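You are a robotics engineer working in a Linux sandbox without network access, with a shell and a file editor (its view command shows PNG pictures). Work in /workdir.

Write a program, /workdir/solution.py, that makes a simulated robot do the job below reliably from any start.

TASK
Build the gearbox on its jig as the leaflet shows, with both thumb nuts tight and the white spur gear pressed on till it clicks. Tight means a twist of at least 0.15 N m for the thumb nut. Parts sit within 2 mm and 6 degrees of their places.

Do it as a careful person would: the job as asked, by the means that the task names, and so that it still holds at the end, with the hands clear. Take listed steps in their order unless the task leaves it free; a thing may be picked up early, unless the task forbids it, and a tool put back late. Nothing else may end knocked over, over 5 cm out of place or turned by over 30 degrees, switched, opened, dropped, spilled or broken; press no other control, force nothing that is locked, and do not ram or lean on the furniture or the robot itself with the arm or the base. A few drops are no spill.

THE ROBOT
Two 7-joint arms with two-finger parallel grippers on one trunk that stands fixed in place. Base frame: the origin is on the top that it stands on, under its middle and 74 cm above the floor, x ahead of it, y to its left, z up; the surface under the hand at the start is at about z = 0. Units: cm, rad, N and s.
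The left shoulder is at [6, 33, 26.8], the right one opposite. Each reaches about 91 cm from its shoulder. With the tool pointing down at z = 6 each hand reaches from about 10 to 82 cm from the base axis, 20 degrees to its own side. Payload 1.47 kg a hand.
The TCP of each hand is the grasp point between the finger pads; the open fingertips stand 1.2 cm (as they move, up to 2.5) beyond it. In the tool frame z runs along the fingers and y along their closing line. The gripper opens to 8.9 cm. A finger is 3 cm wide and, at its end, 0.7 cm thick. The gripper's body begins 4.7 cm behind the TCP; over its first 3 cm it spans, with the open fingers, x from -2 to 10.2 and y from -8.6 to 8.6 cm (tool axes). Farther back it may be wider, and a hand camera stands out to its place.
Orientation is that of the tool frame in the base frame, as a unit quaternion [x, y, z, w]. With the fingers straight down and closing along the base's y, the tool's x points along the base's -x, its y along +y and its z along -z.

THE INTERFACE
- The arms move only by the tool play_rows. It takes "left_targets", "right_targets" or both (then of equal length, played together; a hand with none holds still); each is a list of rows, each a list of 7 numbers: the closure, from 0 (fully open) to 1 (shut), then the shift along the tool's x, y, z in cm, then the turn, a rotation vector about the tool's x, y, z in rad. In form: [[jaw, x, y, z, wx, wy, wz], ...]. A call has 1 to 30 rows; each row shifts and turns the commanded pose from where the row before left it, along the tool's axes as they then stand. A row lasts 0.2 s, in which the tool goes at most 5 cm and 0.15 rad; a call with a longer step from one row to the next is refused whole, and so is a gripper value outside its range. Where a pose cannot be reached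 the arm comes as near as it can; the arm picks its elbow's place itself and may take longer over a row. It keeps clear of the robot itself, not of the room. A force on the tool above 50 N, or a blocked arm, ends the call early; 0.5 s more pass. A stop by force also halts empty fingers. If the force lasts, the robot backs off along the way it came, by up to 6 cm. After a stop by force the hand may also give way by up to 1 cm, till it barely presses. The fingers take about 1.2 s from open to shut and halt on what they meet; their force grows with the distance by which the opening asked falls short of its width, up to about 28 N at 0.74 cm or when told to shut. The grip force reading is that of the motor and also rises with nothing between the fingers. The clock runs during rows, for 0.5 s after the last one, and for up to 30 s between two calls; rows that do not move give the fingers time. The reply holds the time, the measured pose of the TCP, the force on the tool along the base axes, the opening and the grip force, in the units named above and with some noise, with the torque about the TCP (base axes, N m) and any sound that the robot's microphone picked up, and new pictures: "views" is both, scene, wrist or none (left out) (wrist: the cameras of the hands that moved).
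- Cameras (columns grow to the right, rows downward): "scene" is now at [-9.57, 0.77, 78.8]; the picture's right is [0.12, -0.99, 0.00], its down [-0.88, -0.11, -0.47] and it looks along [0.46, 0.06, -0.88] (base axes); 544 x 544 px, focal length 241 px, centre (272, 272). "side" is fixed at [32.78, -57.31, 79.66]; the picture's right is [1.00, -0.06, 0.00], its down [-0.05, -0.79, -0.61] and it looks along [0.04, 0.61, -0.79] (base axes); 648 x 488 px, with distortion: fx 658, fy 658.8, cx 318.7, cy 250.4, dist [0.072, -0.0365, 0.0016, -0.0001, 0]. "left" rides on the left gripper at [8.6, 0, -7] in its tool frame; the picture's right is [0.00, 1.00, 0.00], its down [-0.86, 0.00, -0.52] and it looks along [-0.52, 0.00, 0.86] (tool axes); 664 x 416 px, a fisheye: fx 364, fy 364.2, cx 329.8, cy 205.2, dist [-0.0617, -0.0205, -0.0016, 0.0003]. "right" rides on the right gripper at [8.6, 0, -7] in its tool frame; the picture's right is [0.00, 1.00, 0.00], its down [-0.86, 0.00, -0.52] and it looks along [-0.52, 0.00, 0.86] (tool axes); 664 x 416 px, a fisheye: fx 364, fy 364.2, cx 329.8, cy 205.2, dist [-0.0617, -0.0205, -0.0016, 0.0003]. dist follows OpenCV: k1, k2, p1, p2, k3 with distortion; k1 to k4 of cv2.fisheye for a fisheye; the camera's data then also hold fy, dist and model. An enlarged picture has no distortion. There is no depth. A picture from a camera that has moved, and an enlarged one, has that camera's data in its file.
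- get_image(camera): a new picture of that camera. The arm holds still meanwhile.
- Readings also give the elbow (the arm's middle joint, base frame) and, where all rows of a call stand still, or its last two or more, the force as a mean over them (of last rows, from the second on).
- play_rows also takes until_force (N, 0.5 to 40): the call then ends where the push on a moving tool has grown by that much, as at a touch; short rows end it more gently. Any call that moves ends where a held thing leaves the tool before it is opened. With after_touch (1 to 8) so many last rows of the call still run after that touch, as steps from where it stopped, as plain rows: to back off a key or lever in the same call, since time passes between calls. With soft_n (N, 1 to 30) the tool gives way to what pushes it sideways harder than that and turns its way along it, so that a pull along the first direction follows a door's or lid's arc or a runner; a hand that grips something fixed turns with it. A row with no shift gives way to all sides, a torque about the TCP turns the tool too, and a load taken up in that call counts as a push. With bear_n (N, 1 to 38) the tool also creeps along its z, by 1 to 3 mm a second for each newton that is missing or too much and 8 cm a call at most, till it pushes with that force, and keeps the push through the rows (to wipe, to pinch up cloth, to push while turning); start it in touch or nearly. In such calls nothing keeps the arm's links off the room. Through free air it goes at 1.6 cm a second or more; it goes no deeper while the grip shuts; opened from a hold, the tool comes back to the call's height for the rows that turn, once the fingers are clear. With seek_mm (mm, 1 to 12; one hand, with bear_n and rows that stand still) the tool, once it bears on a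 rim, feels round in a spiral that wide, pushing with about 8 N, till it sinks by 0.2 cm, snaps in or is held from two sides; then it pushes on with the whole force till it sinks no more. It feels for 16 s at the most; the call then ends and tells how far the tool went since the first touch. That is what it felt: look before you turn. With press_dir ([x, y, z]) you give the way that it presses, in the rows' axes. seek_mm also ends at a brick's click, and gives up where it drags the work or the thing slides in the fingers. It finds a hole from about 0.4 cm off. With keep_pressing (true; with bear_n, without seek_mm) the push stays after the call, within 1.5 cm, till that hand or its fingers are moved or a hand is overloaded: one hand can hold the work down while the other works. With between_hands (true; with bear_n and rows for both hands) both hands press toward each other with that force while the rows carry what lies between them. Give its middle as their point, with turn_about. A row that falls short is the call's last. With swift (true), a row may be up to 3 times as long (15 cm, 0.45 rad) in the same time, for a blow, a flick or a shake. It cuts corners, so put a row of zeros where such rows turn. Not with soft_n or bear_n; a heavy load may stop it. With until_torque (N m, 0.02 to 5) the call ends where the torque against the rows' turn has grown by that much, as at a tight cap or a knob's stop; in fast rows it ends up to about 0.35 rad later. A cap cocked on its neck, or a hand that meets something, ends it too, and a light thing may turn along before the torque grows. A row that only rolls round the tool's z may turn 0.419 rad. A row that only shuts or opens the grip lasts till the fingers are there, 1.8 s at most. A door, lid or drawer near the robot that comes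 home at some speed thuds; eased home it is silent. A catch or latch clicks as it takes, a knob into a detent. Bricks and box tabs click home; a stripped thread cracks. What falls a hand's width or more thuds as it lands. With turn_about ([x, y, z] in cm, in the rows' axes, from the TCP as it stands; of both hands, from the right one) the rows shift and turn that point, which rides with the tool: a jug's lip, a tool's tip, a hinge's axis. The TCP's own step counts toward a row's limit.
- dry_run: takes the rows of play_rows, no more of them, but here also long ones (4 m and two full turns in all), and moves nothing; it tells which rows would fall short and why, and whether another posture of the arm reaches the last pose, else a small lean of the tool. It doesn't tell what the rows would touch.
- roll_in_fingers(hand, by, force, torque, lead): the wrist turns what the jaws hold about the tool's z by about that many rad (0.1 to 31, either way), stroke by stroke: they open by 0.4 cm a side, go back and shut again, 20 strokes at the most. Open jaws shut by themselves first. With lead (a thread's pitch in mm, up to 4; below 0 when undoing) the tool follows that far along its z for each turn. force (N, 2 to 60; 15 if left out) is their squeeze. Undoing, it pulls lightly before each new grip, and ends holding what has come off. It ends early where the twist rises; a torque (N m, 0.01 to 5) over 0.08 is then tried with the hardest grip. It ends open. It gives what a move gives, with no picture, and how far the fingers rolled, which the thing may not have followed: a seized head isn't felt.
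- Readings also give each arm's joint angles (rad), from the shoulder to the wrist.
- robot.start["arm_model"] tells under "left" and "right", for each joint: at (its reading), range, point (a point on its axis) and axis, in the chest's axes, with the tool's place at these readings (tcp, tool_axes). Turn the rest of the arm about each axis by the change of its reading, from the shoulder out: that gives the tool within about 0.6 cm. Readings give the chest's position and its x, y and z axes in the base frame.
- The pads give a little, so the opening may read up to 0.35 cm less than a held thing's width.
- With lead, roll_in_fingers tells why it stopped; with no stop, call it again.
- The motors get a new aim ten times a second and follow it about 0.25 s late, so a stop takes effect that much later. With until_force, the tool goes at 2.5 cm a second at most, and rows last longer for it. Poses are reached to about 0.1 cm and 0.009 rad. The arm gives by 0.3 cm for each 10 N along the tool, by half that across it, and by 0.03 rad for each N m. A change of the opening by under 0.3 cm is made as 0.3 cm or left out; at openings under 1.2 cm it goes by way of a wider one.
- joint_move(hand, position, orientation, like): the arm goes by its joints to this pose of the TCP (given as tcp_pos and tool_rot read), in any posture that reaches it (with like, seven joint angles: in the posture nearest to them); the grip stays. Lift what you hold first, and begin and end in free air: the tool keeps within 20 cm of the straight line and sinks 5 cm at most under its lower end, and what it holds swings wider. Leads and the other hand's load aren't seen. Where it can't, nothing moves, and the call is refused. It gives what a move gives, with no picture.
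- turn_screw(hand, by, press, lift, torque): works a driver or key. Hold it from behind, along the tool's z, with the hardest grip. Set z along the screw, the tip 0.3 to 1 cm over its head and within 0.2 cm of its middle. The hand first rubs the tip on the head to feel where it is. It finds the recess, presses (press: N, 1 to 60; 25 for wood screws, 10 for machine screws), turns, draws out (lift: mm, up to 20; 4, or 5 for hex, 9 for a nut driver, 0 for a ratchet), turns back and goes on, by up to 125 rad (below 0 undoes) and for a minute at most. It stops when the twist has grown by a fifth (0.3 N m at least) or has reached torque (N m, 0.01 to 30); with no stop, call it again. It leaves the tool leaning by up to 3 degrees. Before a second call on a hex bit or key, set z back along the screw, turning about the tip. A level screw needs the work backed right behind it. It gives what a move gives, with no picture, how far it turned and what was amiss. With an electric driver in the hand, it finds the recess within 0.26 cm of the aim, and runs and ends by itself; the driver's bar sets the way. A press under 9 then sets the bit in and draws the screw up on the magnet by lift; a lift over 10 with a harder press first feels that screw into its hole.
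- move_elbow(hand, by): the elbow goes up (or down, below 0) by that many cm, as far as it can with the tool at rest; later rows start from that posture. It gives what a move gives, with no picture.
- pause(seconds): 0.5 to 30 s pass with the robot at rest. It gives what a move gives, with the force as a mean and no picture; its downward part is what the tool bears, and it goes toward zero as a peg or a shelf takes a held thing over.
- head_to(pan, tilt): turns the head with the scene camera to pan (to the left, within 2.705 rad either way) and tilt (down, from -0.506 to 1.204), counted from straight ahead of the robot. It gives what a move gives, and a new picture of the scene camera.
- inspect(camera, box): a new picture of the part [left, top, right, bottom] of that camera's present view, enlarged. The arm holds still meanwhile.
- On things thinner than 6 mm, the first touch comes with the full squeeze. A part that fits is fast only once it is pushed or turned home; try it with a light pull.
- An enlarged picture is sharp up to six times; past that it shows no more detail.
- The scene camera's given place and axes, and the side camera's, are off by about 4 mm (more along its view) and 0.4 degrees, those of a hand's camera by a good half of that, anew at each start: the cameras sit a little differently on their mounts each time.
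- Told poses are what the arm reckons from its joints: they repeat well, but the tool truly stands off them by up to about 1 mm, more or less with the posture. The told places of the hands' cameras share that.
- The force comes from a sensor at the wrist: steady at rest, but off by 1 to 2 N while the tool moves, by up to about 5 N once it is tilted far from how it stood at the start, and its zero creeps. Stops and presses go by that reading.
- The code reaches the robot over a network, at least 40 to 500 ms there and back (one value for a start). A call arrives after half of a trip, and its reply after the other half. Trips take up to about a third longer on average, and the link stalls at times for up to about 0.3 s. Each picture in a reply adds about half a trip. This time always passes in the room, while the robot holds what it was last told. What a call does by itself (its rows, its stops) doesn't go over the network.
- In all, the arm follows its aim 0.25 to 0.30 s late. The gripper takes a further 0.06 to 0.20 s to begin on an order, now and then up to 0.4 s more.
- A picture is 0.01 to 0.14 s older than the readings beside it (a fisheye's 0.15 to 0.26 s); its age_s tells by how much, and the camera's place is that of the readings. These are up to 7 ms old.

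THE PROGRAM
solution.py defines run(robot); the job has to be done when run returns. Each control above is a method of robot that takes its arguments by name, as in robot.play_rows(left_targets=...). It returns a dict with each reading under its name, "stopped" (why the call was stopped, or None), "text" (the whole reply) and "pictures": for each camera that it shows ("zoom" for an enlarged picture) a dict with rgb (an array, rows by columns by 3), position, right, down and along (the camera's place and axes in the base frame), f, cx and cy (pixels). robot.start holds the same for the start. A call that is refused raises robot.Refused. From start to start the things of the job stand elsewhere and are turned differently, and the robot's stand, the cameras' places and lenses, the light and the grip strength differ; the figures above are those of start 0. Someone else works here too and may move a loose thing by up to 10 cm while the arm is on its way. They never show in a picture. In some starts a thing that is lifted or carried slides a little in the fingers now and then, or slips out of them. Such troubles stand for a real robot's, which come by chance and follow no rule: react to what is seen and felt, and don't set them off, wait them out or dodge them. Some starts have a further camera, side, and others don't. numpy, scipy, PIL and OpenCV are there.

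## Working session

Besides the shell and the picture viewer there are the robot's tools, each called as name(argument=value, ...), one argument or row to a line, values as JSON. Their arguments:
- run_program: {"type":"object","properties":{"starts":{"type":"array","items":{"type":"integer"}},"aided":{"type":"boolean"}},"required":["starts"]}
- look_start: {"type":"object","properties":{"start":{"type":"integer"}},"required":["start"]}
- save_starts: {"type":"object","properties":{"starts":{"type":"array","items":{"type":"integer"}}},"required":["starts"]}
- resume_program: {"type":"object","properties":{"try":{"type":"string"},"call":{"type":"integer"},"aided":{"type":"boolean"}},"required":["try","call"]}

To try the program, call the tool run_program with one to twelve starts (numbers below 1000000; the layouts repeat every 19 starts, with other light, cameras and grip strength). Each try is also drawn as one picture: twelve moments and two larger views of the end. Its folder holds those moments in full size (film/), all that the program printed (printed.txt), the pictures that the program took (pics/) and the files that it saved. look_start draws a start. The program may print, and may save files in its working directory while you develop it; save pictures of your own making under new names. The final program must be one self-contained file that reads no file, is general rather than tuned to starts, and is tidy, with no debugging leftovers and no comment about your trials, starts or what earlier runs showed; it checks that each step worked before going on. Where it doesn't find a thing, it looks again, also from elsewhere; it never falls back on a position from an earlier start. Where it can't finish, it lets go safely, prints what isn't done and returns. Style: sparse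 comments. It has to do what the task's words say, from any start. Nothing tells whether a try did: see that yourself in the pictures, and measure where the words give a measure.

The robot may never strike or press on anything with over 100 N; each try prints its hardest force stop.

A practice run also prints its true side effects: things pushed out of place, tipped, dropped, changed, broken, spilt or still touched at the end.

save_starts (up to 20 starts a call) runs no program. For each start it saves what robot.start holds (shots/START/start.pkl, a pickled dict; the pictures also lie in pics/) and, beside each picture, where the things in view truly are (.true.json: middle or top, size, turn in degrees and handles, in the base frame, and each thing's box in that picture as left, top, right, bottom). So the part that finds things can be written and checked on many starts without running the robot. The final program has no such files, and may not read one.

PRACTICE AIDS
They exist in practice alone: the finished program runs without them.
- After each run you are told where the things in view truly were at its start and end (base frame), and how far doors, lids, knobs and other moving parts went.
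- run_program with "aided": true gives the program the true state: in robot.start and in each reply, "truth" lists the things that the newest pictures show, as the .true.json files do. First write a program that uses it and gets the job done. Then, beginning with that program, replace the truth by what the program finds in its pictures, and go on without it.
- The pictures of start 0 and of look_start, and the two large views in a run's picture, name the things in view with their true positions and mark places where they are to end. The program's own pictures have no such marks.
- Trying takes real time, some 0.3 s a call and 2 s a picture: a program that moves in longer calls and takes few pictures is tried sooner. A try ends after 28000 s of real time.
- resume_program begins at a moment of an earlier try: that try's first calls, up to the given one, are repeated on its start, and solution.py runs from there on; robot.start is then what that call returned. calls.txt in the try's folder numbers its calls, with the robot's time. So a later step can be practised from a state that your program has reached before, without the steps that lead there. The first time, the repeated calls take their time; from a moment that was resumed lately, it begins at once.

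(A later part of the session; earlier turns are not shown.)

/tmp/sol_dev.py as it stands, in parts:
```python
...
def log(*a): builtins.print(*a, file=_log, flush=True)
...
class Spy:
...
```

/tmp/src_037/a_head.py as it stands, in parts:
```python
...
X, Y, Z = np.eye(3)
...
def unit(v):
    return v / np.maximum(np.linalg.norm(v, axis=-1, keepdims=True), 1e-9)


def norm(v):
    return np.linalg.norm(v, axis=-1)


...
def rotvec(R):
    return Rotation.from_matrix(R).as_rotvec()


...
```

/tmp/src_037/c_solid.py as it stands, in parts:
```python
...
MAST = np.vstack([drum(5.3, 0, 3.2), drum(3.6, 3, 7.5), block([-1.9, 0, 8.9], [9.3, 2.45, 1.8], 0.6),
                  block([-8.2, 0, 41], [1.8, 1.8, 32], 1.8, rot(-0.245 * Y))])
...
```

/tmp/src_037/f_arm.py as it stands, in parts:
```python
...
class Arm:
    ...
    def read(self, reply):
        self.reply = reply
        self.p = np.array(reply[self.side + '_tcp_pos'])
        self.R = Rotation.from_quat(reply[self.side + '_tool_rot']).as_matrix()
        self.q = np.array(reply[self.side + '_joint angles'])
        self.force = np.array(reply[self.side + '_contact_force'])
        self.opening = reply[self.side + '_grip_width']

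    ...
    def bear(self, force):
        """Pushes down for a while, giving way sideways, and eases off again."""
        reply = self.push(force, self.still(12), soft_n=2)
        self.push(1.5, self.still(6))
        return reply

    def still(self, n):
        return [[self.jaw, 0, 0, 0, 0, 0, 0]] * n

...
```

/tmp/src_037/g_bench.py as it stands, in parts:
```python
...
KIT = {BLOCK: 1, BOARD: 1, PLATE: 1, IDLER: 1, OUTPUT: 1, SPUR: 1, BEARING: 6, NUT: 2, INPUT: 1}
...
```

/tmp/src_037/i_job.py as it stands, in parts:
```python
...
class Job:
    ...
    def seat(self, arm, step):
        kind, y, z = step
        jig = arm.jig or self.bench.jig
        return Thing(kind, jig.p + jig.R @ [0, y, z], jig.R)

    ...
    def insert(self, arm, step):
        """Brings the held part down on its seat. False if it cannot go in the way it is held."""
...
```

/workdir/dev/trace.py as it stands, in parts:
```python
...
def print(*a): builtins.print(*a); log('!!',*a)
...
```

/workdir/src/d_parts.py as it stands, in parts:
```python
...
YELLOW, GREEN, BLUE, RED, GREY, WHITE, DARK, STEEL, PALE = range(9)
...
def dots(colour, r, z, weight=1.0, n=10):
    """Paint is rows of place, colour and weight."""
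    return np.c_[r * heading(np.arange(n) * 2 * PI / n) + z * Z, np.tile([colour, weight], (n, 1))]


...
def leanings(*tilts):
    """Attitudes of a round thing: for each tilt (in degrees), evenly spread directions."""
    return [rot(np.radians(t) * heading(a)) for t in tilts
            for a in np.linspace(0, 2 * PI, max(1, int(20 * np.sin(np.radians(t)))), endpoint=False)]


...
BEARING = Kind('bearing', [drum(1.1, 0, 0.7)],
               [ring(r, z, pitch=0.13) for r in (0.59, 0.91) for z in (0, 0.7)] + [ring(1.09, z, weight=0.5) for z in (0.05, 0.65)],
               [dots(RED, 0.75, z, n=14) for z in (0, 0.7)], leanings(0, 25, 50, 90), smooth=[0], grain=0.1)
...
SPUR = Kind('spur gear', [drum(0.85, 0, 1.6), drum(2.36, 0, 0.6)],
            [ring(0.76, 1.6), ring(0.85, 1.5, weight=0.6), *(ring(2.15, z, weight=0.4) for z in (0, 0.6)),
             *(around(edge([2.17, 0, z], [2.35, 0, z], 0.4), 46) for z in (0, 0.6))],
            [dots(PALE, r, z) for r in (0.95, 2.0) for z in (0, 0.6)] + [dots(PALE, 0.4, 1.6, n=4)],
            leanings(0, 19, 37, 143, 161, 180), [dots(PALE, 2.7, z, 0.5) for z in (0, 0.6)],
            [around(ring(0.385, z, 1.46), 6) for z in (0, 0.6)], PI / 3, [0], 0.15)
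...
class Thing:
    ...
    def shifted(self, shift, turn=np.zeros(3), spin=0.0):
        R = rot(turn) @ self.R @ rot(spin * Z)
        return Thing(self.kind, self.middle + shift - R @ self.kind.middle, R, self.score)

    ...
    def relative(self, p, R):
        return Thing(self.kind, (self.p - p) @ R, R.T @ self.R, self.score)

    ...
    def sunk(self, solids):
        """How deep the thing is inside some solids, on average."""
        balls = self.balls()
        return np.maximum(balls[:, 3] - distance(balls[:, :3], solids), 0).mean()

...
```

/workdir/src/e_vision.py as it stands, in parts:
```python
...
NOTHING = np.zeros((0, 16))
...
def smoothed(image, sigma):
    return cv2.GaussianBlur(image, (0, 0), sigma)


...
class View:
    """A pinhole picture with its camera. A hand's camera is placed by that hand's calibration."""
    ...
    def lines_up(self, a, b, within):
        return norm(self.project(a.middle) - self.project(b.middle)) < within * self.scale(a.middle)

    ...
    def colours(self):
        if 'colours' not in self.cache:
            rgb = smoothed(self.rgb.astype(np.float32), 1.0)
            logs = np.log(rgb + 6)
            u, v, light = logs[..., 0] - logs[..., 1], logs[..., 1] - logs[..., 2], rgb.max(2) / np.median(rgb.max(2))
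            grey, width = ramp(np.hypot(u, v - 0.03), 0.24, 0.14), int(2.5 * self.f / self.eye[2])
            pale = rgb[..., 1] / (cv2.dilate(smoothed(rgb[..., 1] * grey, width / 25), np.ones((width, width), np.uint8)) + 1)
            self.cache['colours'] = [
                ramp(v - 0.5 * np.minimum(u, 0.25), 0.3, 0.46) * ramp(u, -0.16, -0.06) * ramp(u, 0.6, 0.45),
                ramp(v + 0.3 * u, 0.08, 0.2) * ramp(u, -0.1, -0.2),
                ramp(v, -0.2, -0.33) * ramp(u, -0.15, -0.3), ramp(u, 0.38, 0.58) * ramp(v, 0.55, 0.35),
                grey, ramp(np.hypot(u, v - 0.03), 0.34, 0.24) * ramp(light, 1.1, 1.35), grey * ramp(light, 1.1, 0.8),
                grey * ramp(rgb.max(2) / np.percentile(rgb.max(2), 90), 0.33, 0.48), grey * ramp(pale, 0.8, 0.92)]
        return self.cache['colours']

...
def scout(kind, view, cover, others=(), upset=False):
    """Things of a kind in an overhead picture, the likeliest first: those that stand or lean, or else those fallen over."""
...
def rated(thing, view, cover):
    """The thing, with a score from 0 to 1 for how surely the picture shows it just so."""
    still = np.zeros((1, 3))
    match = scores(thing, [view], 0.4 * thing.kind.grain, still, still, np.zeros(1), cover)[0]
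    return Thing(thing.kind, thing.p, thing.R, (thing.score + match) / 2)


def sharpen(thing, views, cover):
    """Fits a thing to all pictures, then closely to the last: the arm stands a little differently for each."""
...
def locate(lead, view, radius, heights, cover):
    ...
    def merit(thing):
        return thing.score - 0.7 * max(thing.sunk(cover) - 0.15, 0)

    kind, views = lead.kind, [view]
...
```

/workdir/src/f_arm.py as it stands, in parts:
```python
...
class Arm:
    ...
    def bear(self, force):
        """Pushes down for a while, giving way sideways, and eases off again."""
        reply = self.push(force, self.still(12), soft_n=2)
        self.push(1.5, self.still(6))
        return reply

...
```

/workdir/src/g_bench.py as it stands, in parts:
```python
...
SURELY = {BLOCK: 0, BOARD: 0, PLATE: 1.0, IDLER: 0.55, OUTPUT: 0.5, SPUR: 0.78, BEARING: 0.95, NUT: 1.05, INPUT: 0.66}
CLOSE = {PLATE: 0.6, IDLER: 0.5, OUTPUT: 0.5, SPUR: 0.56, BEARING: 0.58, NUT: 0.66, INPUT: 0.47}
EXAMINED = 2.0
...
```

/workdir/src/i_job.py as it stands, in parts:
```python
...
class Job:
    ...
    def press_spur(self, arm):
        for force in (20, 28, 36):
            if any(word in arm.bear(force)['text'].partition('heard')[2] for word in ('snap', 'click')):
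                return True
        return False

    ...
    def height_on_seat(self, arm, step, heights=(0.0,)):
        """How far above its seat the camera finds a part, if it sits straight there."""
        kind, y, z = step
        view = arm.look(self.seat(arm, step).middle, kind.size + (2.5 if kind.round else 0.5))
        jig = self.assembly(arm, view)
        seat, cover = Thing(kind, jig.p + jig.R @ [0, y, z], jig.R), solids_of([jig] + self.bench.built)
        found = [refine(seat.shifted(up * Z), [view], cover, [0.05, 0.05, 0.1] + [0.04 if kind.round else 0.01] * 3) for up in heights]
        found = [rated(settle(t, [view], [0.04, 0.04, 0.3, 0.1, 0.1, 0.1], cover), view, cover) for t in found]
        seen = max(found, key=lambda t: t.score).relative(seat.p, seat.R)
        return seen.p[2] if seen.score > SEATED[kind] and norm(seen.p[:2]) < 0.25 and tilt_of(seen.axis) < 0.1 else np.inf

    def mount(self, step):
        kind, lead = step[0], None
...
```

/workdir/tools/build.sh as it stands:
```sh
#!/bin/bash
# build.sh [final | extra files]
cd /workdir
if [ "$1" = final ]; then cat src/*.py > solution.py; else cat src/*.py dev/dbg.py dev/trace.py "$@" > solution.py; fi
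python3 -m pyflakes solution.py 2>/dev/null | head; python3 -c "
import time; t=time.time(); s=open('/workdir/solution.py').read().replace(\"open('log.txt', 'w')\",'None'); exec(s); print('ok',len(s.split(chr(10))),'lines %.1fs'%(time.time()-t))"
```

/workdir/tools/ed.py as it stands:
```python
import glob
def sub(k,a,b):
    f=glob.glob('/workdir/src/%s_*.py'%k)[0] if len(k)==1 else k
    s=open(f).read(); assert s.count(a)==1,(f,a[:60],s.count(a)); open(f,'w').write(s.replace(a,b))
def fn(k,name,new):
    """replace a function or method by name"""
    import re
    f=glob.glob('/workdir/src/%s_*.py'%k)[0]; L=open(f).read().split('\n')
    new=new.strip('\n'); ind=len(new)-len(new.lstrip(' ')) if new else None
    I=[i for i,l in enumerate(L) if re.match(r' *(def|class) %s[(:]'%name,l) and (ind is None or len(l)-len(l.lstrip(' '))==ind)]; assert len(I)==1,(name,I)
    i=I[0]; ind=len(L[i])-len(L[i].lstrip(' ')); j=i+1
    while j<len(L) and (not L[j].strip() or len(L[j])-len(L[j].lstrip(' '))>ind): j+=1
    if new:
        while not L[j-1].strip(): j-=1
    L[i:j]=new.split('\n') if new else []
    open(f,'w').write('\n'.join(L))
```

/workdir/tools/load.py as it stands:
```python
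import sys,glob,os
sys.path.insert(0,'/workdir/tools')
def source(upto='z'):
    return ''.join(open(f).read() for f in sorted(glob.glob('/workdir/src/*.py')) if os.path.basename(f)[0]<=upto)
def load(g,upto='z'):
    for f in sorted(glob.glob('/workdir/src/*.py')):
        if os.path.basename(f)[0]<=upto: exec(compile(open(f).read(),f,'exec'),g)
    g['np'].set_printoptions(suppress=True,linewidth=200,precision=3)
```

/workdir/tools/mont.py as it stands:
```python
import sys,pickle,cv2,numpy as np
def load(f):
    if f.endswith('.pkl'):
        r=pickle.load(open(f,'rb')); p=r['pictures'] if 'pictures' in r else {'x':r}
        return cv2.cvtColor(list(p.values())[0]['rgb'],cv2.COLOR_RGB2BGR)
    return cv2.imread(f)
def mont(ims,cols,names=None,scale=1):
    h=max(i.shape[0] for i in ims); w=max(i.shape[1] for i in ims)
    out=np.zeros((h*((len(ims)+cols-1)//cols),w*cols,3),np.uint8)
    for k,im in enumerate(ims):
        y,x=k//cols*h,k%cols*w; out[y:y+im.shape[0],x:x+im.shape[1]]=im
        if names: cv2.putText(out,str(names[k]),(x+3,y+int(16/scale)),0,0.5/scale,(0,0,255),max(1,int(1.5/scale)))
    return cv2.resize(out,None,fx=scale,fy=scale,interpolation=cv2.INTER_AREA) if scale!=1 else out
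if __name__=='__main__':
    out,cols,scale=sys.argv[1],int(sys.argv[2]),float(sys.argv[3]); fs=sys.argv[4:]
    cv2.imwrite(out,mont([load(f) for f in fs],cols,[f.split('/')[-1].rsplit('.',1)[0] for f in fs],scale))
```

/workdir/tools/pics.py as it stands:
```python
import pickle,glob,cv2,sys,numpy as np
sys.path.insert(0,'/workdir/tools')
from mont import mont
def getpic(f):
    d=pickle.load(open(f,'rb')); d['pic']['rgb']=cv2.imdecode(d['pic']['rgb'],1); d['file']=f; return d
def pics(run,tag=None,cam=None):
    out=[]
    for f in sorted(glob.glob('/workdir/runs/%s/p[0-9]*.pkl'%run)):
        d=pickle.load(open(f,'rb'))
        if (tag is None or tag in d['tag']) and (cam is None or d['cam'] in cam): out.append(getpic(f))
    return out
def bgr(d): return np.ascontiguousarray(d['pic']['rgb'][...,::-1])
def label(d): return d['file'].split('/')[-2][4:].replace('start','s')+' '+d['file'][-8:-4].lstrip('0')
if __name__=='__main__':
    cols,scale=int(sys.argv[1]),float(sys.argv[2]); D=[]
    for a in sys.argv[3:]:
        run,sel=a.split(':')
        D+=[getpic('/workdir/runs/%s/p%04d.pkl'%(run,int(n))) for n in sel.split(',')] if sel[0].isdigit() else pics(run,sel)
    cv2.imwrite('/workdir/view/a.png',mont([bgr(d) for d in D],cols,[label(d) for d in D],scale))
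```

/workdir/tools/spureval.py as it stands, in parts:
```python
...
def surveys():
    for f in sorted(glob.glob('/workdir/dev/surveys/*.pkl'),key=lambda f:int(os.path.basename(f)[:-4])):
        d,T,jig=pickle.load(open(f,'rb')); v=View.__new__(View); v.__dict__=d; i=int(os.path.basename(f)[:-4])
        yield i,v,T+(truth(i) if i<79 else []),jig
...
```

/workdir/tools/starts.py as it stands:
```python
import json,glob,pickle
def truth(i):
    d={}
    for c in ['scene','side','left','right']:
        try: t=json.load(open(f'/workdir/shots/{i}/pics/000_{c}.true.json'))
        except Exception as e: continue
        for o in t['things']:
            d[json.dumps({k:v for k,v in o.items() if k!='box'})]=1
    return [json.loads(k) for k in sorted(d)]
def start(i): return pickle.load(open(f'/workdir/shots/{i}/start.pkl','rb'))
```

```bash
cd /workdir; cat > /tmp/v.py <<'E'
import sys; sys.path.insert(0,'/workdir/tools')
exec(open('/workdir/tools/spureval.py').read().split("if __name__")[0])
def setk(pc,hc):
    SPUR.paint=np.vstack([dots(c,r,z,w) for c,w in pc for r in (0.95,2.0) for z in (0,0.6)]+[dots(c,0.4,1.6,w,n=4) for c,w in pc])
    SPUR.halo=np.vstack([dots(c,2.7,z,w) for c,w in hc for z in (0,0.6)])*[1,1,1,1,-1]
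V={'A':([(GREY,.5),(PALE,.5)],[(GREY,.25),(PALE,.25)]),'B':([(GREY,.5),(PALE,.5)],[(PALE,.5)]),'C':([(GREY,.7),(PALE,.3)],[(PALE,.4),(GREY,.1)]),'D':([(GREY,.7),(PALE,.3)],[(PALE,.7)])}
for name in sys.argv[1:]:
  setk(*V[name]); R=[]
  for i,v,T,jig in surveys():
    if i in (14,33): continue
    c=np.array([t['centre'] for t in T if t['name']==SPUR.name][0]); P=Thing(SPUR,c-SPUR.middle)
    F=scout(SPUR,v,MAST)
    R.append((i,max([t.score for t in F if v.lines_up(t,P,1.5)]+[0]),max([t.score for t in F if not v.lines_up(t,P,2.5)]+[0])))
  R=np.array(R); print(name,'true',' '.join('%d:%.2f'%(r[0],r[1]) for r in R[np.argsort(R[:,1])][:9]),'| false',np.sort(R[:,2])[-6:],flush=True)
E
OMP_NUM_THREADS=1 python3 /tmp/v.py A B & OMP_NUM_THREADS=1 python3 /tmp/v.py C D; wait
```

```text
A true 17:0.77 53:0.80 15:0.81 18:0.81 10:0.83 22:0.86 37:0.88 13:0.88 6:0.88 | false [0.619 0.627 0.627 0.629 0.629 0.632]
C true 53:0.89 15:0.90 17:0.92 13:0.96 10:0.96 8:1.00 5:1.01 6:1.02 37:1.02 | false [0.627 0.633 0.643 0.649 0.658 0.662]
D true 53:0.93 15:0.94 13:0.97 17:0.99 8:1.01 5:1.05 0:1.08 35:1.09 18:1.09 | false [0.633 0.633 0.642 0.65  0.658 0.664]
B true 15:0.81 53:0.83 17:0.88 13:0.92 8:0.94 5:0.96 10:1.01 4:1.01 18:1.01 | false [0.627 0.629 0.63  0.642 0.646 0.647]
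```

```bash
cd /workdir; cat > /tmp/e.py <<'E'
exec(open('/workdir/tools/ed.py').read())
sub('d','''[dots(PALE, r, z) for r in (0.95, 2.0) for z in (0, 0.6)] + [dots(PALE, 0.4, 1.6, n=4)],
            leanings(0, 19, 37, 143, 161, 180), [dots(PALE, 2.7, z, 0.5) for z in (0, 0.6)],''','''[dots(colour, r, z, weight, 4 if r < 0.5 else 10) for colour, weight in ((GREY, 0.7), (PALE, 0.3))
             for r, z in ((0.95, 0), (0.95, 0.6), (2.0, 0), (2.0, 0.6), (0.4, 1.6))],
            leanings(0, 19, 37, 143, 161, 180), [dots(PALE, 2.7, z, 0.7) for z in (0, 0.6)],''')
E
python3 /tmp/e.py; cat > tools/closeeval.py <<'E'
import sys,os,re; sys.path.insert(0,'/workdir/tools')
from load import load; load(globals())
from pics import *
KINDS={k.name:k for k in KIT}
def cases(what,name,pat='0[23]*'):
    for run in sorted(glob.glob('/workdir/runs/'+pat)):
        if not os.path.exists(run+'/log.txt'): continue
        n=None
        for l in open(run+'/log.txt'):
            m=re.search(r'\[(\d+)\] pic',l)
            if m: n=int(m[1])
            m=re.search(what+r': (.*) s([-\d.]+) TRUE d\[([^]]*)\]',l)
            if m:
                fs=glob.glob(run+'/f%04d_*.pkl'%n)
                if not fs: continue
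                F=pickle.load(open(fs[0],'rb'))
                if F[0][0]!=name: continue
                d=getpic(run+'/p%04d.pkl'%n); v=View(d['pic']); v.eye,v.axes,v.blockers=F[-1]
                yield os.path.basename(run),n,v,Thing(KINDS[name],*F[0][1:]),norm(np.array(m[3].split(),float))<0.7
if __name__=='__main__':
  for what in sys.argv[2:]:
    out={True:[],False:[]}
    for run,n,v,t,ok in cases(what,sys.argv[1]):
        r=sharpen(t,[v],NOTHING)
        out[ok].append((r.score,t.score,abs(unit(t.middle-v.eye)@t.axis),run[:3]+run[9:],n))
    print(what)
    print(' true',len(out[True]),' '.join('%.2f(%.2f,%.2f %s:%d)'%o for o in sorted(out[True])[:8]),'median %.2f (%.2f)'%tuple(np.median([o[:2] for o in out[True]],0)))
    print(' false',len(out[False]),' '.join('%.2f(%.2f,%.2f %s:%d)'%o for o in sorted(out[False])[-22:]))
E
time python3 tools/closeeval.py 'spur gear' locate sharpen check_hold
```

```text
locate
 true 54 0.63(0.65,0.69 03212:193) 0.64(0.67,0.85 03320:398) 0.65(0.61,0.86 03110:346) 0.65(0.65,0.82 0300:200) 0.65(0.65,0.85 03110:348) 0.65(0.67,0.85 0303:401) 0.66(0.69,0.86 0297:334) 0.67(0.67,0.82 0270:330) median 0.69 (0.70)
 false 36 0.33(0.32,0.01 03218:387) 0.35(0.36,0.03 0293:476) 0.35(0.38,0.02 0318:359) 0.35(0.45,0.02 02717:450) 0.35(0.40,0.04 03722:424) 0.40(0.43,0.05 0293:471) 0.40(0.41,0.03 03722:515) 0.40(0.42,0.00 0293:474) 0.43(0.45,0.04 03722:452) 0.47(0.49,0.01 03722:527) 0.47(0.47,0.04 03722:494) 0.50(0.51,0.04 03722:473) 0.50(0.54,0.04 0293:469) 0.51(0.54,0.04 03722:496) 0.52(0.54,0.04 03722:450) 0.52(0.54,0.04 03722:471) 0.53(0.55,0.04 03722:422) 0.54(0.57,0.04 03722:420) 0.54(0.56,0.01 03722:525) 0.55(0.58,0.04 03722:441) 0.55(0.57,0.04 03722:469) 0.55(0.57,0.04 03722:443)
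sharpen
 true 49 0.15(0.45,0.69 0282:346) 0.16(0.46,0.68 0282:341) 0.17(0.48,0.68 0282:351) 0.58(0.59,0.35 02717:386) 0.65(0.60,0.87 03218:424) 0.66(0.69,0.88 03320:401) 0.66(0.65,0.87 0300:203) 0.66(0.61,0.86 03110:351) median 0.68 (0.70)
 false 2 0.16(0.18,0.87 0293:439) 0.32(0.30,0.26 03722:446)
check_hold
 true 87 0.36(0.40,0.74 0213:485) 0.38(0.52,0.73 03218:429) 0.39(0.35,0.74 0213:555) 0.40(0.45,0.73 0316:356) 0.41(0.34,0.96 0213:533) 0.41(0.43,0.74 0213:551) 0.42(0.40,0.75 03333:389) 0.42(0.37,0.72 03212:378) median 0.46 (0.51)
 false 0 
real	1m31.751s
user	1m27.996s
sys	0m3.491s
```

```bash
cd /workdir; cat > /tmp/v.py <<'E'
import sys; sys.path.insert(0,'/workdir/tools')
exec(open('/workdir/tools/closeeval.py').read().split("if __name__")[0])
new=SPUR.paint,SPUR.halo
old=np.vstack([dots(GREY, r, z) for r in (0.95, 2.0) for z in (0, 0.6)] + [dots(GREY, 0.4, 1.6, n=4)]),np.vstack([dots(GREY, 2.7, z, 0.5) for z in (0, 0.6)])*[1,1,1,1,-1]
R=[];ims=[];labs=[]
for run,n,v,t,ok in cases('check_hold','spur gear','0[23]*'):
    r=[t.score]
    for SPUR.paint,SPUR.halo in (old,new):
        v.cache={}; r.append(rated(t,v,NOTHING).score)
    R.append(r)
    if t.score<0.43 and run>'028': ims.append(np.ascontiguousarray(v.rgb[...,::-1])); labs.append(run[:3]+run[9:]+':%d %.2f'%(n,t.score))
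R=np.array(R); print(np.percentile(R,[0,5,20,50,90],axis=0).round(2)); print(np.percentile(R[:,2]-R[:,1],[0,10,50,90,100]))
from mont import mont
cv2.imwrite('/workdir/view/a.png',mont(ims[:8],4,labs[:8],0.55))
E
python3 /tmp/v.py
```

```text
[[0.   0.18 0.17]
 [0.35 0.4  0.38]
 [0.44 0.46 0.44]
 [0.51 0.5  0.47]
 [0.56 0.54 0.51]]
[-0.049 -0.041 -0.032 -0.018 -0.001]
```

View /workdir/view/a.png

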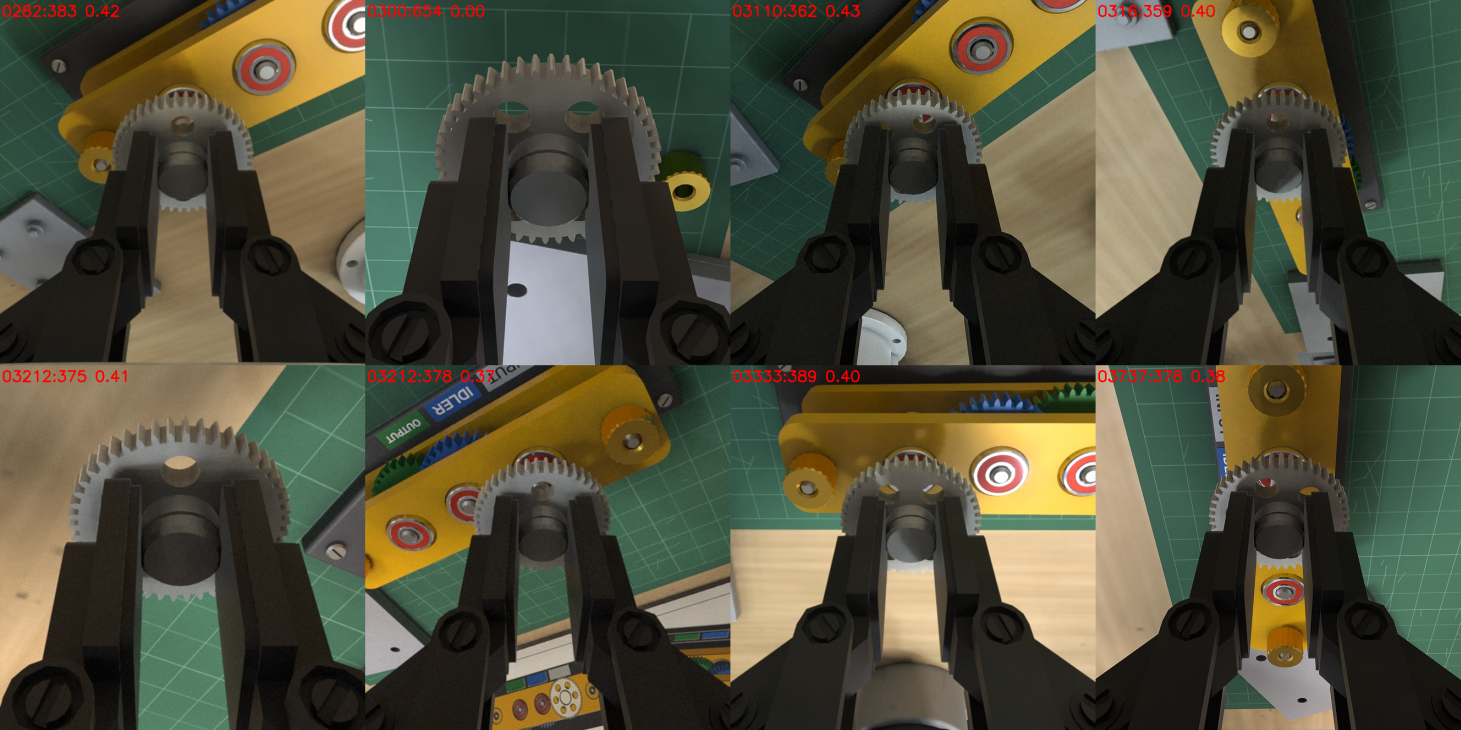

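```bash
cd /workdir; cat > /tmp/e.py <<'E'
exec(open('/workdir/tools/ed.py').read())
sub('e','''            pale = rgb[..., 1] / (cv2.dilate(smoothed(rgb[..., 1] * grey, width / 25), np.ones((width, width), np.uint8)) + 1)
''','''            pale = 1  # Close by, the hand's shadow spoils the comparison with the surroundings.
            if self.arm is None:
                pale = rgb[..., 1] / (cv2.dilate(smoothed(rgb[..., 1] * grey, width / 25), np.ones((width, width), np.uint8)) + 1)
''')
sub('e','''        return thing.score - 0.7 * max(thing.sunk(cover) - 0.15, 0)
''','''        edge_on = (kind is SPUR) * max(0.35 - abs(thing.axis @ unit(thing.middle - view.eye)), 0)
        return thing.score - 0.7 * (max(thing.sunk(cover) - 0.15, 0) + edge_on)
''')
sub('g','SPUR: 0.56, BEARING: 0.58','SPUR: 0.53, BEARING: 0.58')
E
python3 /tmp/e.py; W=200 tools/lg 037_start53 485 535 | grep -v '^ *\[[0-9]*\] jm\|plan_grasp'; echo ......;  W=200 tools/lg 037_start53 584 740 | grep -v '^ *\[[0-9]*\] jm\|plan_grasp'
```

```text
 check_hold: in tool [0. -0.01 2.83] axis [-0.01 -0. -1.] s0.83 TRUE d[-0.04 0.03 -0.] t0
 [287] t634 jm l [29.56 -1.65 12.23]
 [288] t636 l [29.53 -1.65 11.56] f [-0.4 0. -0.4] w 2.0 {uf5}
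 pic289 check_hold: in tool [0. -0.01 3.1] axis [-0.01 0. -1.] s0.80 TRUE d[0.01 -0.03 -0.04] t1
 assembly: d [-0.02 0. 0.01] yaw -0.0012
 line_up: goal [29.54 -1.64 9.4]
 [290] t637 l [29.51 -1.66 11.21] f [-0.5 -0.5 -0.3] w 2.0 {uf5}
 [291] t640 l [29.51 -1.65 10.39] f [-0.6 -0.4 -0.4] w 2.0 {uf3.5} STOP10
 [292] t641 pause r [17.63 -32.99 66.1] f [0. 0.9 0.5] w 8.88 {seconds: 0.6}
 [293] t645 l [29.53 -1.64 10.02] f [-1.7 1.4 5.3] w 2.0 {bear_n: 4, soft_n: 2}
 insert: True
 [294] t647 l [29.53 -1.64 10.02] f [-0.5 -0.2 -0.1] w 2.96 
 [295] t648 l [29.53 -1.64 10.02] f [-0.8 -0.1 -0.1] w 2.96 
 [296] t649 jm l [29.54 -1.62 10.66]
 pic297 assembly: d [-0.05 -0.04 0.] yaw -0.0001
 [298] t651 l [29.5 -1.65 9.67] f [-0.5 -0.4 -0.3] w 2.96 {uf4.5}
 [299] t714 roll_ l [29.5 -1.59 9.3] f [-0.4 -0.4 -0.4] w 3.07 {by: 25, force: 15, torque: 0.2, lead: 1.0} fingers rolled: 19.373 strokes: 7
 [300] t774 roll_ l [29.48 -1.59 8.98] f [-0.4 -0.2 -0.1] w 3.07 {by: 25, force: 15, torque: 0.2, lead: 1.0} fingers rolled: 15.708 strokes: 6
 [301] t800 roll_ l [29.51 -1.59 8.87] f [-0.7 -0.1 0.1] w 3.0 {by: 25, force: 15, torque: 0.2, lead: 1.0} fingers rolled: 2.443 strokes: 3 the twist at the wrist rose to the torque asked for
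 tighten: True
 [302] t801 l [29.5 -1.63 10.39] f [-0.6 -0.5 -0.4] w 3.0 
 [303] t803 l [29.49 -1.6 15.54] f [-0.8 -0.4 -0.1] w 3.0 
> in_place thumb nut
 pic304 assembly: d [0.08 -0.06 0.] yaw -0.0005
 height_on_seat: inf thumb[29.37 -1.69 7.3] t2 s0.57 TRUE d[-0.13 -0.09 0.4] t0
!! right thumb nut: the thumb nut is not in its place
> recover
 [305] t804 l [29.5 -1.58 15.5] f [-0.7 -0.3 0.] w 3.0 
> make_good
 [306] t805 jm l [28.23 -1.94 16.07]
> in_place thumb nut
 pic307 assembly: d [-0.06 -0.09 0.01] yaw 0.0007
 height_on_seat: 0.20 thumb[29.29 -1.69 7.18] t1 s0.56 TRUE d[-0.21 -0.09 0.28] t0
 [308] t807 l [28.28 -1.95 16.1] f [-0.6 -0.1 -0.3] w 3.0 
 [309] t808 jm l [29.52 -1.62 10.5]
 pic310 assembly: d [-0.08 0.04 0.01] yaw -0.0005
 [311] t810 l [29.45 -1.55 9.22] f [-0.4 -0.4 0.] w 3.0 {uf4.5}
 [312] t836 roll_ l [29.49 -1.63 9.17] f [-0.8 -0.2 -0.1] w 3.07 {by: 25, force: 15, torque: 0.2, lead: 1.0} fingers rolled: 1.169 strokes: 3 the twist at the wrist rose to the torque asked for
 tighten: True
 [313] t837 l [29.48 -1.6 10.68] f [-0.5 -0.5 -0.3] w 3.07 
 [314] t838 l [29.44 -1.56 15.56] f [-0.6 -0.2 -0.5] w 3.07 
> in_place thumb nut
 pic315 assembly: d [0.06 -0.04 0.01] yaw -0.0003
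 height_on_seat: 0.19 thumb[29.58 -1.71 7.09] t3 s0.58 TRUE d[0.08 -0.11 0.19] t0
 make_good: True
......
> MOUNT spur gear
> take spur [45.69 -17.74 1.46] t17 s0.98
 [345] t1050 jm l [35.52 20.1 45.03]
 [346] t1052 jm l [17.67 32.99 66.15]
 [347] t1054 jm r [46.37 -25.9 45.26]
 [348] t1055 jm r [47.04 -17.74 10.66]
 pic349 locate: spur [45.47 -17.85 1.28] t19 s0.77 TRUE d[-0.13 0.05 -0.22] t19
 [350] t1065 r [47.08 -17.75 10.65] f [0.1 1.4 0.7] w 3.11 
 [351] t1068 jm r [47. -17.11 10.01]
 pic352 sharpen: spur [45.56 -17.84 1.4] t19 s0.73 TRUE d[-0.04 0.06 -0.1] t19
> close [46.26 -17.46 3.81]
 [353] t1075 r [46.27 -17.43 3.87] f [0.3 1.3 0.7] w 3.11 {uf4.5}
 [354] t1076 r [46.28 -17.43 3.88] f [0.2 1.2 0.8] w 1.66 
 [355] t1079 r [46.27 -17.44 6.81] f [0.1 1.1 0.3] w 1.66 {uf12}
 [356] t1080 r [46.27 -17.36 10.84] f [-0.1 1.1 0.3] w 1.66 
> insert spur gear
 pic357 check_hold: in tool [0.01 0.04 3.35] axis [-0. -0.03 -1.] s0.53 TRUE d[0.02 0.04 -0.07] t19
 [358] t1084 jm r [29.5 9.65 12.75]
 [359] t1085 pause r [44.18 -9.97 11.03] f [0. 1.4 0.8] w 0.0 {seconds: 0.6}
!! spur gear: the spur gear slipped out
> recover
 [360] t1086 r [44.17 -9.97 11.03] f [0. 1.3 1.] w 0.0 
> search_near spur [44.36 -10.59 8.56] t15 s0.53
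> glance [44.36 -10.59 0.]
 [361] t1088 jm r [49.01 -15.25 17.72]
 pic362 absorb: gear [35,-16,0.6:1.35 42,-34,0.6:1.12] beari[37,29,0.6:1.46 36,-18,0.6:1.07] top p[] idler[] outpu[] spur [44,-8,0.8:1.10 38,23,2.1:0.71] beari[] thumb[] input[] unseen 195
> make_good
 [363] t1093 jm r [30.83 9.25 16.6]
> in_place spur gear
 pic364 assembly: d [0.04 -0.05 0.01] yaw -0.0002
 height_on_seat: inf spur [29.38 9.5 8.58] t11 s0.06 TRUE d[-14.42 17.5 7.78] t0
 make_good: False
> MOUNT spur gear
> take spur [43.82 -8.07 0.8] t0 s1.10
 [365] t1096 jm r [44.99 -8.75 10.]
 pic366 locate: spur [43.75 -7.99 0.63] t0 s0.74 TRUE d[-0.05 0.01 -0.17] t0
 [367] t1101 r [45. -8.77 9.97] f [0.2 1.2 0.9] w 3.07 
 [368] t1103 jm r [43.81 -8.03 9.5]
 pic369 sharpen: spur [43.82 -8.08 0.83] t1 s0.69 TRUE d[0.02 -0.08 0.03] t0
> close [43.81 -8.08 3.28]
 [370] t1110 r [43.83 -8.13 3.3] f [-0.1 1.5 0.8] w 3.07 {uf4.5}
 [371] t1111 r [43.82 -8.13 3.29] f [0.2 1.4 0.8] w 0.0 
 [372] t1113 r [43.82 -8.13 3.29] f [0.1 1.3 0.8] w 3.07 
 [373] t1114 r [43.81 -8.15 5.82] f [0. 1.3 0.7] w 3.07 
 [374] t1115 r [43.8 -8.04 9.52] f [0.1 1.3 0.6] w 3.07 
> glance [43.81 -8.08 0.81]
 [375] t1116 jm r [49.51 -4.79 18.53]
 pic376 absorb: gear [35,-16,0.6:1.35 42,-34,0.6:1.12] beari[37,29,0.6:1.46 36,-18,0.6:1.07] top p[] idler[] outpu[] spur [43,-1,1.1:1.09 44,-8,0.8:0.78] beari[] thumb[] input[] unseen 195
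!! spur gear: the grasp of the spur gear failed
> recover
 [377] t1121 r [49.55 -4.79 18.51] f [0.2 1.2 0.9] w 3.07 
> make_good
 [378] t1122 jm r [30.2 10.77 16.6]
> in_place spur gear
 pic379 assembly: d [0.04 0. 0.02] yaw -0.0009
 height_on_seat: inf spur [29.4 9.56 8.76] t2 s0.12 TRUE d[-13.3 11.06 7.96] t0
 make_good: False
> MOUNT spur gear
> take spur [42.98 -1.41 1.11] t8 s1.09
 [380] t1126 jm r [43.93 -0.46 10.31]
 pic381 locate: spur [42.67 -1.51 0.61] t0 s0.74 TRUE d[-0.03 -0.01 -0.19] t0
 [382] t1132 jm r [42.72 -1.46 9.5]
 pic383 sharpen: spur [42.74 -1.5 0.72] t0 s0.75 TRUE d[0.04 0. -0.08] t0
> close [42.73 -1.47 3.24]
 [384] t1140 r [42.71 -1.49 3.21] f [0. 1.2 1.] w 3.07 {uf4.5}
 [385] t1141 r [42.7 -1.47 3.32] f [0.1 1.6 1.4] w 1.66 
 [386] t1144 r [42.74 -1.45 6.35] f [0.2 1.4 0.7] w 1.66 {uf12}
 [387] t1145 r [42.75 -1.49 10.41] f [0. 1.3 0.3] w 1.66 
> insert spur gear
 pic388 check_hold: in tool [0. 0.07 3.38] axis [-0. -0.04 -1.] s0.50 TRUE d[0.09 -0.07 -0.07] t0
 [389] t1147 jm r [29.56 9.62 12.78]
 [390] t1148 r [29.53 9.66 12.33] f [0.1 1.4 0.6] w 1.66 {uf5}
 pic391 check_hold: in tool [-0.02 0.07 3.41] axis [-0. -0.03 -1.] s0.46 TRUE d[0.09 0.02 -0.08] t2
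 assembly: d [0. -0.01 0.] yaw -0.0002
 line_up: goal [29.54 9.64 10.02]
 [392] t1150 r [29.52 9.64 11.75] f [-0.1 1.2 0.7] w 1.66 {uf5}
 [393] t1153 r [29.57 9.66 10.8] f [0.1 0.8 0.6] w 1.66 {uf3.5} STOP12
 [394] t1154 pause r [29.57 9.68 10.81] f [0.4 0.6 0.6] w 1.66 {seconds: 0.6}
 [395] t1158 r [29.57 9.63 10.05] f [0.3 0.2 5.1] w 1.66 {bear_n: 4, soft_n: 2}
 insert: True
 [396] t1161 r [29.6 9.66 9.93] f [-0.6 -0.1 18.7] w 1.66 {bear_n: 20, soft_n: 2}
 [397] t1163 r [29.56 9.42 10.04] f [2. 5. 1.] w 1.66 {bear_n: 1.5}
 [398] t1166 r [29.68 9.67 9.79] f [-1.2 -0.7 20.1] w 1.66 {bear_n: 20, soft_n: 2} heard: snap
 [399] t1168 r [29.6 9.49 9.8] f [2.2 5.9 1.3] w 1.66 {bear_n: 1.5}
 [400] t1171 r [29.73 9.74 9.72] f [-0.3 1.4 27.] w 1.66 {bear_n: 28, soft_n: 2}
 [401] t1173 r [29.61 9.53 9.83] f [4.2 9.8 1.1] w 1.7 {bear_n: 1.5}
 [402] t1176 r [29.77 9.85 9.73] f [0.4 2.2 27.5] w 1.66 {bear_n: 28, soft_n: 2}
 [403] t1178 r [29.62 9.67 9.86] f [4.8 10.9 1.1] w 1.7 {bear_n: 1.5}
 [404] t1181 r [29.81 9.97 9.81] f [1.1 1.8 35.8] w 1.7 {bear_n: 36, soft_n: 2}
 [405] t1183 r [29.68 9.72 9.96] f [6.5 13.3 -0.3] w 1.7 {bear_n: 1.5}
 [406] t1186 r [29.88 10.12 9.88] f [2. 4.2 33.4] w 1.7 {bear_n: 36, soft_n: 2}
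 [407] t1188 r [29.75 9.86 10.11] f [7. 15.4 -0.6] w 1.78 {bear_n: 1.5}
 press_spur: False
 [408] t1189 r [29.75 9.9 10.13] f [-0.4 1. 1.5] w 2.81 
 [409] t1191 r [29.51 9.11 11.07] f [1.8 1.9 0.4] w 2.89 
 [410] t1192 r [29.52 9.28 15.06] f [-0.3 1.1 0.6] w 2.85 
!! spur gear: the spur gear is not in its place
> recover
 [411] t1193 r [29.53 9.3 15.03] f [-0.3 1. 0.6] w 2.85 
> make_good
 [412] t1194 jm r [29.17 10.9 16.6]
> in_place spur gear
 pic413 assembly: d [0.03 0.01 0.01] yaw 0.0034
 height_on_seat: -0.09 spur [29.53 9.76 7.64] t2 s0.68 TRUE d[0.03 0.16 0.24] t0
 [414] t1196 r [29.18 10.93 16.62] f [-0.2 1.1 0.8] w 2.33 
 [415] t1197 r [29.18 10.93 16.62] f [-0.2 1.1 0.6] w 2.33 
 [416] t1198 jm r [29.51 9.59 11.72]
 pic417 assembly: d [0.03 0.01 -0.] yaw -0.0003
 [418] t1202 r [29.53 9.62 9.73] f [-0.1 0.8 1.5] w 2.33 {uf4.5} STOP15
 [419] t1206 r [29.55 9.63 9.7] f [-0.8 0.9 19.5] w 2.29 {bear_n: 20, soft_n: 2}
 [420] t1208 r [29.28 9.19 9.76] f [0.2 1.6 1.8] w 2.26 {bear_n: 1.5}
 [421] t1211 r [29.35 9.28 9.71] f [-0.8 -0.2 20.3] w 2.29 {bear_n: 20, soft_n: 2}
 [422] t1212 r [29.18 8.87 9.81] f [2. 2.7 1.8] w 2.29 {bear_n: 1.5}
 [423] t1216 r [29.28 8.96 9.69] f [-1. 0. 27.4] w 2.33 {bear_n: 28, soft_n: 2}
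 [424] t1217 r [29.15 8.39 9.85] f [3.2 2.7 1.8] w 2.29 {bear_n: 1.5}
 [425] t1220 r [29.29 8.46 9.7] f [0.1 -0.9 27.6] w 2.33 {bear_n: 28, soft_n: 2}
 [426] t1222 r [29.16 7.95 9.83] f [3.2 2.4 1.6] w 2.29 {bear_n: 1.5}
 [427] t1225 r [29.26 7.9 9.66] f [-0.8 -1.7 34.2] w 2.41 {bear_n: 36, soft_n: 2}
 [428] t1227 r [29.05 7.47 9.7] f [-0.8 1. 2.3] w 2.26 {bear_n: 1.5} stopped in row 4 (right hand): the held thing left the tool; the commanded pose is now the measured one
 [429] t1230 r [29.09 7.14 9.54] f [-0.7 -0.9 34.1] w 2.41 {bear_n: 36, soft_n: 2}
 [430] t1231 r [28.85 6.75 9.67] f [0.2 0.7 2.4] w 2.26 {bear_n: 1.5} stopped in row 4 (right hand): the held thing left the tool; the commanded pose is now the measured one
 press_spur: False
 [431] t1232 r [28.77 6.83 11.13] f [-0.4 0.9 0.7] w 2.26 
 [432] t1234 r [28.85 6.72 15.41] f [0. 1. 0.8] w 2.26 
> in_place spur gear
 pic433 assembly: d [0.02 -0.02 -0.01] yaw -0.0007
 height_on_seat: -0.07 spur [29.57 9.57 7.33] t1 s0.73 TRUE d[0.07 -0.03 -0.07] t1
 make_good: True
 [434] t1236 jm r [38.57 -0.3 31.74]
 [435] t1237 jm r [40.16 -12.28 47.41]
 [436] t1238 jm r [32.57 -24.69 59.71]
 [437] t1239 jm r [17.68 -33.01 66.16]
real 1925
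```

```bash
cd /workdir; cat > /tmp/t.py <<'E'
import re,glob,numpy as np
from collections import defaultdict
H=defaultdict(list); rolls=[]; snaps=[]
for f in sorted(glob.glob('/workdir/runs/0[23]*/log.txt')):
    if f<'/workdir/runs/027': continue
    name=f[14:-8]; tot=[]; presses=[]; step=''
    for l in open(f):
        if l.startswith('> MOUNT'): step=l[8:].strip()
        m=re.search(r'fingers rolled: ([\d.]+)',l)
        if m: tot.append(float(m[1]))
        if ' tighten:' in l: rolls.append((round(sum(tot)),l.split()[1][0])); tot=[]
        m=re.search(r'height_on_seat: (\S+) (\w+).* s([-\d.]+) TRUE d\[([^]]*)\]',l)
        if m:
            d=np.array(m[4].split(),float)
            if np.linalg.norm(d)<1: H[('upper' if 'upper' in step else '')+m[2]].append((float(m[1]),float(m[3]),np.hypot(*d[:2]),d[2]))
        if 'spur' in step and re.search(r"bear_n': (20|28|36)",l):
            presses.append(re.search(r'f \[([^]]*)\]',l)[1].split()[-1]+('!' if 'snap' in l else ''))
    snaps.append(name[9:]+':'+','.join(presses))
print(rolls); print(snaps)
for k,v in H.items():
    v=np.array(v); print(k,len(v),'h',np.sort(v[:,0])[[0,1,-4,-3,-2,-1]],'score',np.sort(v[:,1])[:4],'xy',np.sort(v[:,2])[-4:].round(2),'dz',np.sort(v[:,3])[[0,-3,-2,-1]])
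E
python3 /tmp/t.py; python3 tools/pics.py 3 0.75 037_start53:304,307,315
```

```text
[(38, 'T'), (38, 'T'), (38, 'T'), (38, 'T'), (41, 'T'), (38, 'T'), (38, 'T'), (38, 'T'), (38, 'T'), (38, 'T'), (38, 'T'), (38, 'T'), (38, 'T'), (37, 'T'), (41, 'T'), (0, 'T'), (41, 'T'), (37, 'T'), (38, 'T'), (38, 'T'), (38, 'T'), (38, 'T'), (38, 'T'), (38, 'T'), (41, 'T'), (38, 'T'), (38, 'T'), (38, 'T'), (38, 'T'), (40, 'T'), (38, 'T'), (38, 'T'), (49, 'T'), (39, 'T'), (38, 'T'), (38, 'T'), (38, 'T'), (41, 'T'), (37, 'T'), (38, 'T'), (38, 'T'), (37, 'T'), (38, 'T'), (43, 'T'), (38, 'T'), (38, 'T'), (1, 'T'), (38, 'T'), (39, 'T'), (38, 'T')]
['0:18.9!', '1:19.3!', '13:19.5!', '17:20.4!', '14:', '16:', '2:19.8!', '4:19.!', '5:20.1!', '7:', '14:', '16:', '3:', '7:17.6!', '0:', '14:', '3:', '10:20.5!', '6:18.4!', '8:21.!', '9:19.7!', '11:18.7!', '12:19.7!', '15:20.5!', '18:18.6!', '20:19.6!', '22:', '33:19.5!', '35:17.9!', '22:20.8!', '37:18.7!', '53:18.7,20.1!,27.,27.5,35.8,33.4,19.5,20.3,27.4,27.6,34.2,34.1', '77:17.6!']
beari 88 h [0.03 0.03 0.15 0.16 0.16 0.19] score [0.78 0.83 0.84 0.84] xy [0.23 0.24 0.24 0.27] dz [-0.03  0.11  0.15  0.19]
outpu 28 h [-0.16 -0.14 -0.07 -0.07 -0.07 -0.04] score [0.71 0.72 0.72 0.72] xy [0.14 0.14 0.15 0.17] dz [-0.19 -0.05 -0.05 -0.05]
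idler 28 h [-0.12 -0.12 -0.07 -0.06 -0.06 -0.01] score [0.7  0.73 0.74 0.75] xy [0.17 0.18 0.18 0.22] dz [-0.13 -0.05 -0.05 -0.01]
input 28 h [-0.08 -0.08  0.04  0.05  0.05  0.05] score [0.61 0.62 0.67 0.69] xy [0.15 0.17 0.21 0.55] dz [-0.62  0.04  0.05  0.06]
top 29 h [0.01 0.03 0.17 0.17 0.23 0.25] score [0.85 0.85 0.86 0.88] xy [0.12 0.16 0.21 0.24] dz [-0.04  0.12  0.18  0.2 ]
upperbeari 77 h [0.05 0.05 0.22 0.22 0.23 0.27] score [0.76 0.81 0.81 0.82] xy [0.21 0.22 0.23 0.28] dz [0.   0.18 0.18 0.22]
thumb 54 h [-0.07 -0.07  0.27  0.58  0.59   inf] score [0.44 0.53 0.54 0.54] xy [0.17 0.18 0.19 0.23] dz [-0.09  0.24  0.28  0.4 ]
spur 24 h [-0.14 -0.09 -0.02 -0.01  0.01  0.02] score [0.65 0.65 0.66 0.66] xy [0.14 0.15 0.16 0.17] dz [-0.12  0.01  0.02  0.24]
```

View /workdir/view/a.png

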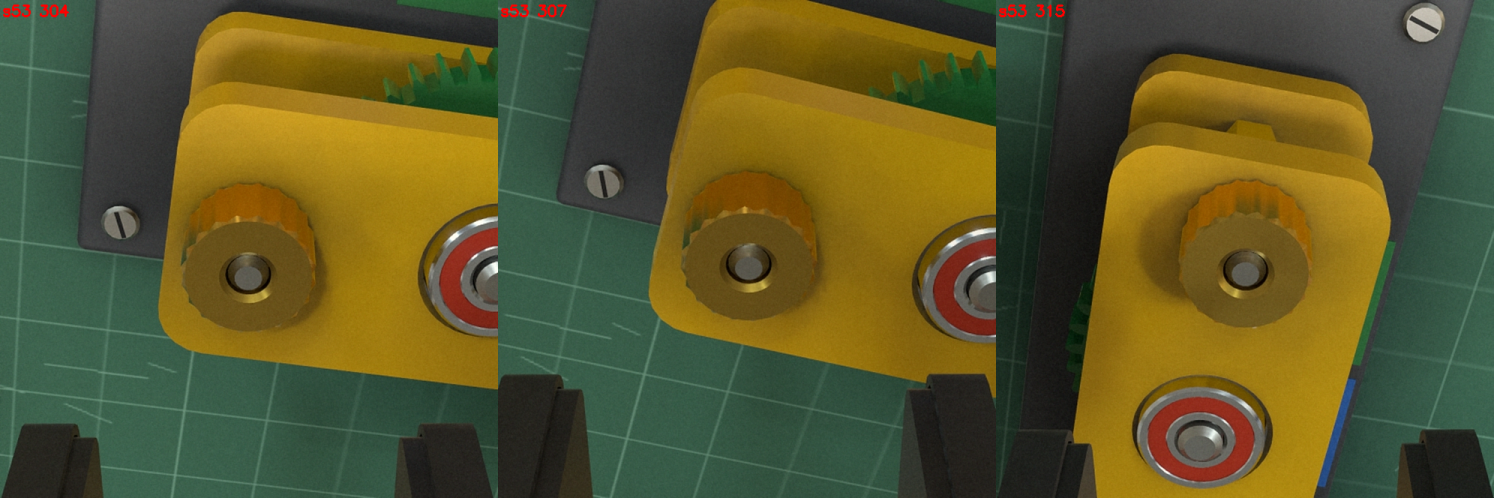

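```bash
cd /workdir; grep -n '^ *\(39[4-6]\|41[7-9]\)\b' runs/037_start53/calls.txt | cut -c1-160; cat > /tmp/e.py <<'E'
exec(open('/workdir/tools/ed.py').read())
sub('i','''        for force in (20, 28, 36):
            if any(word in arm.bear(force)['text'].partition('heard')[2] for word in ('snap', 'click')):
                return True
''','''        for force in (23, 29, 36):
            heard = arm.bear(force)['text'].partition('heard')[2]
            if 'snap' in heard or 'click' in heard:
                return True
''')
sub('f','''        self.push(1.5, self.still(6))
''','''        self.push(1.5, self.still(6), soft_n=2)
''')
sub('i','''        seen = max(found, key=lambda t: t.score).relative(seat.p, seat.R)
''','''        seen = max(found, key=lambda t: t.score)
        ray = unit(seen.middle - view.eye)  # The picture tells least along the line of sight.
        seen = seen.shifted(-ray * ((seen.p - seat.p)[:2] @ ray[:2]) / (ray[:2] @ ray[:2] + 0.28)).relative(seat.p, seat.R)
''')
E
python3 /tmp/e.py; cat > /tmp/x.py <<'E'

def run(robot):
    global SPY
    SPY=r=Spy(robot); s=robot.start
    R=Rotation.from_quat(s['right_tool_rot']).as_matrix(); jaw=1.0
    d=(-Z@R).tolist()
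    def push(f,n,**k):
        q=r.play_rows(right_targets=[[jaw,0,0,0,0,0,0]]*n,bear_n=f,press_dir=d,**k)
        builtins.print(f,k,q['right_tcp_pos'],q['right_contact_force'],np.round(rotvec(Rotation.from_quat(q['right_tool_rot']).as_matrix()@R.T),3),q['text'].partition('heard')[2][:20])
    for f in (23,29,36):
        push(f,12,soft_n=2); push(1.5,6,soft_n=2)
    q=r.play_rows(right_targets=[[0.65,0,0,0,0,0,0]])
    builtins.print(q['right_tcp_pos'],q['right_contact_force'])
    q=r.roll_in_fingers(hand='right',by=0.2,force=3,torque=0.05)
    builtins.print({k:v for k,v in q.items() if not k.startswith(('left','right','chest','text','pic','truth','arm'))})
E
tools/build.sh /tmp/x.py
```

```text
394:394 1153.9 s pause
395:395 1158.2 s play_rows
396:396 1161.2 s play_rows
417:417 1198.4 s inspect
418:418 1202.4 s play_rows
419:419 1205.7 s play_rows
ok 2183 lines 0.8s
!! ok 2183 lines 0.8s
```

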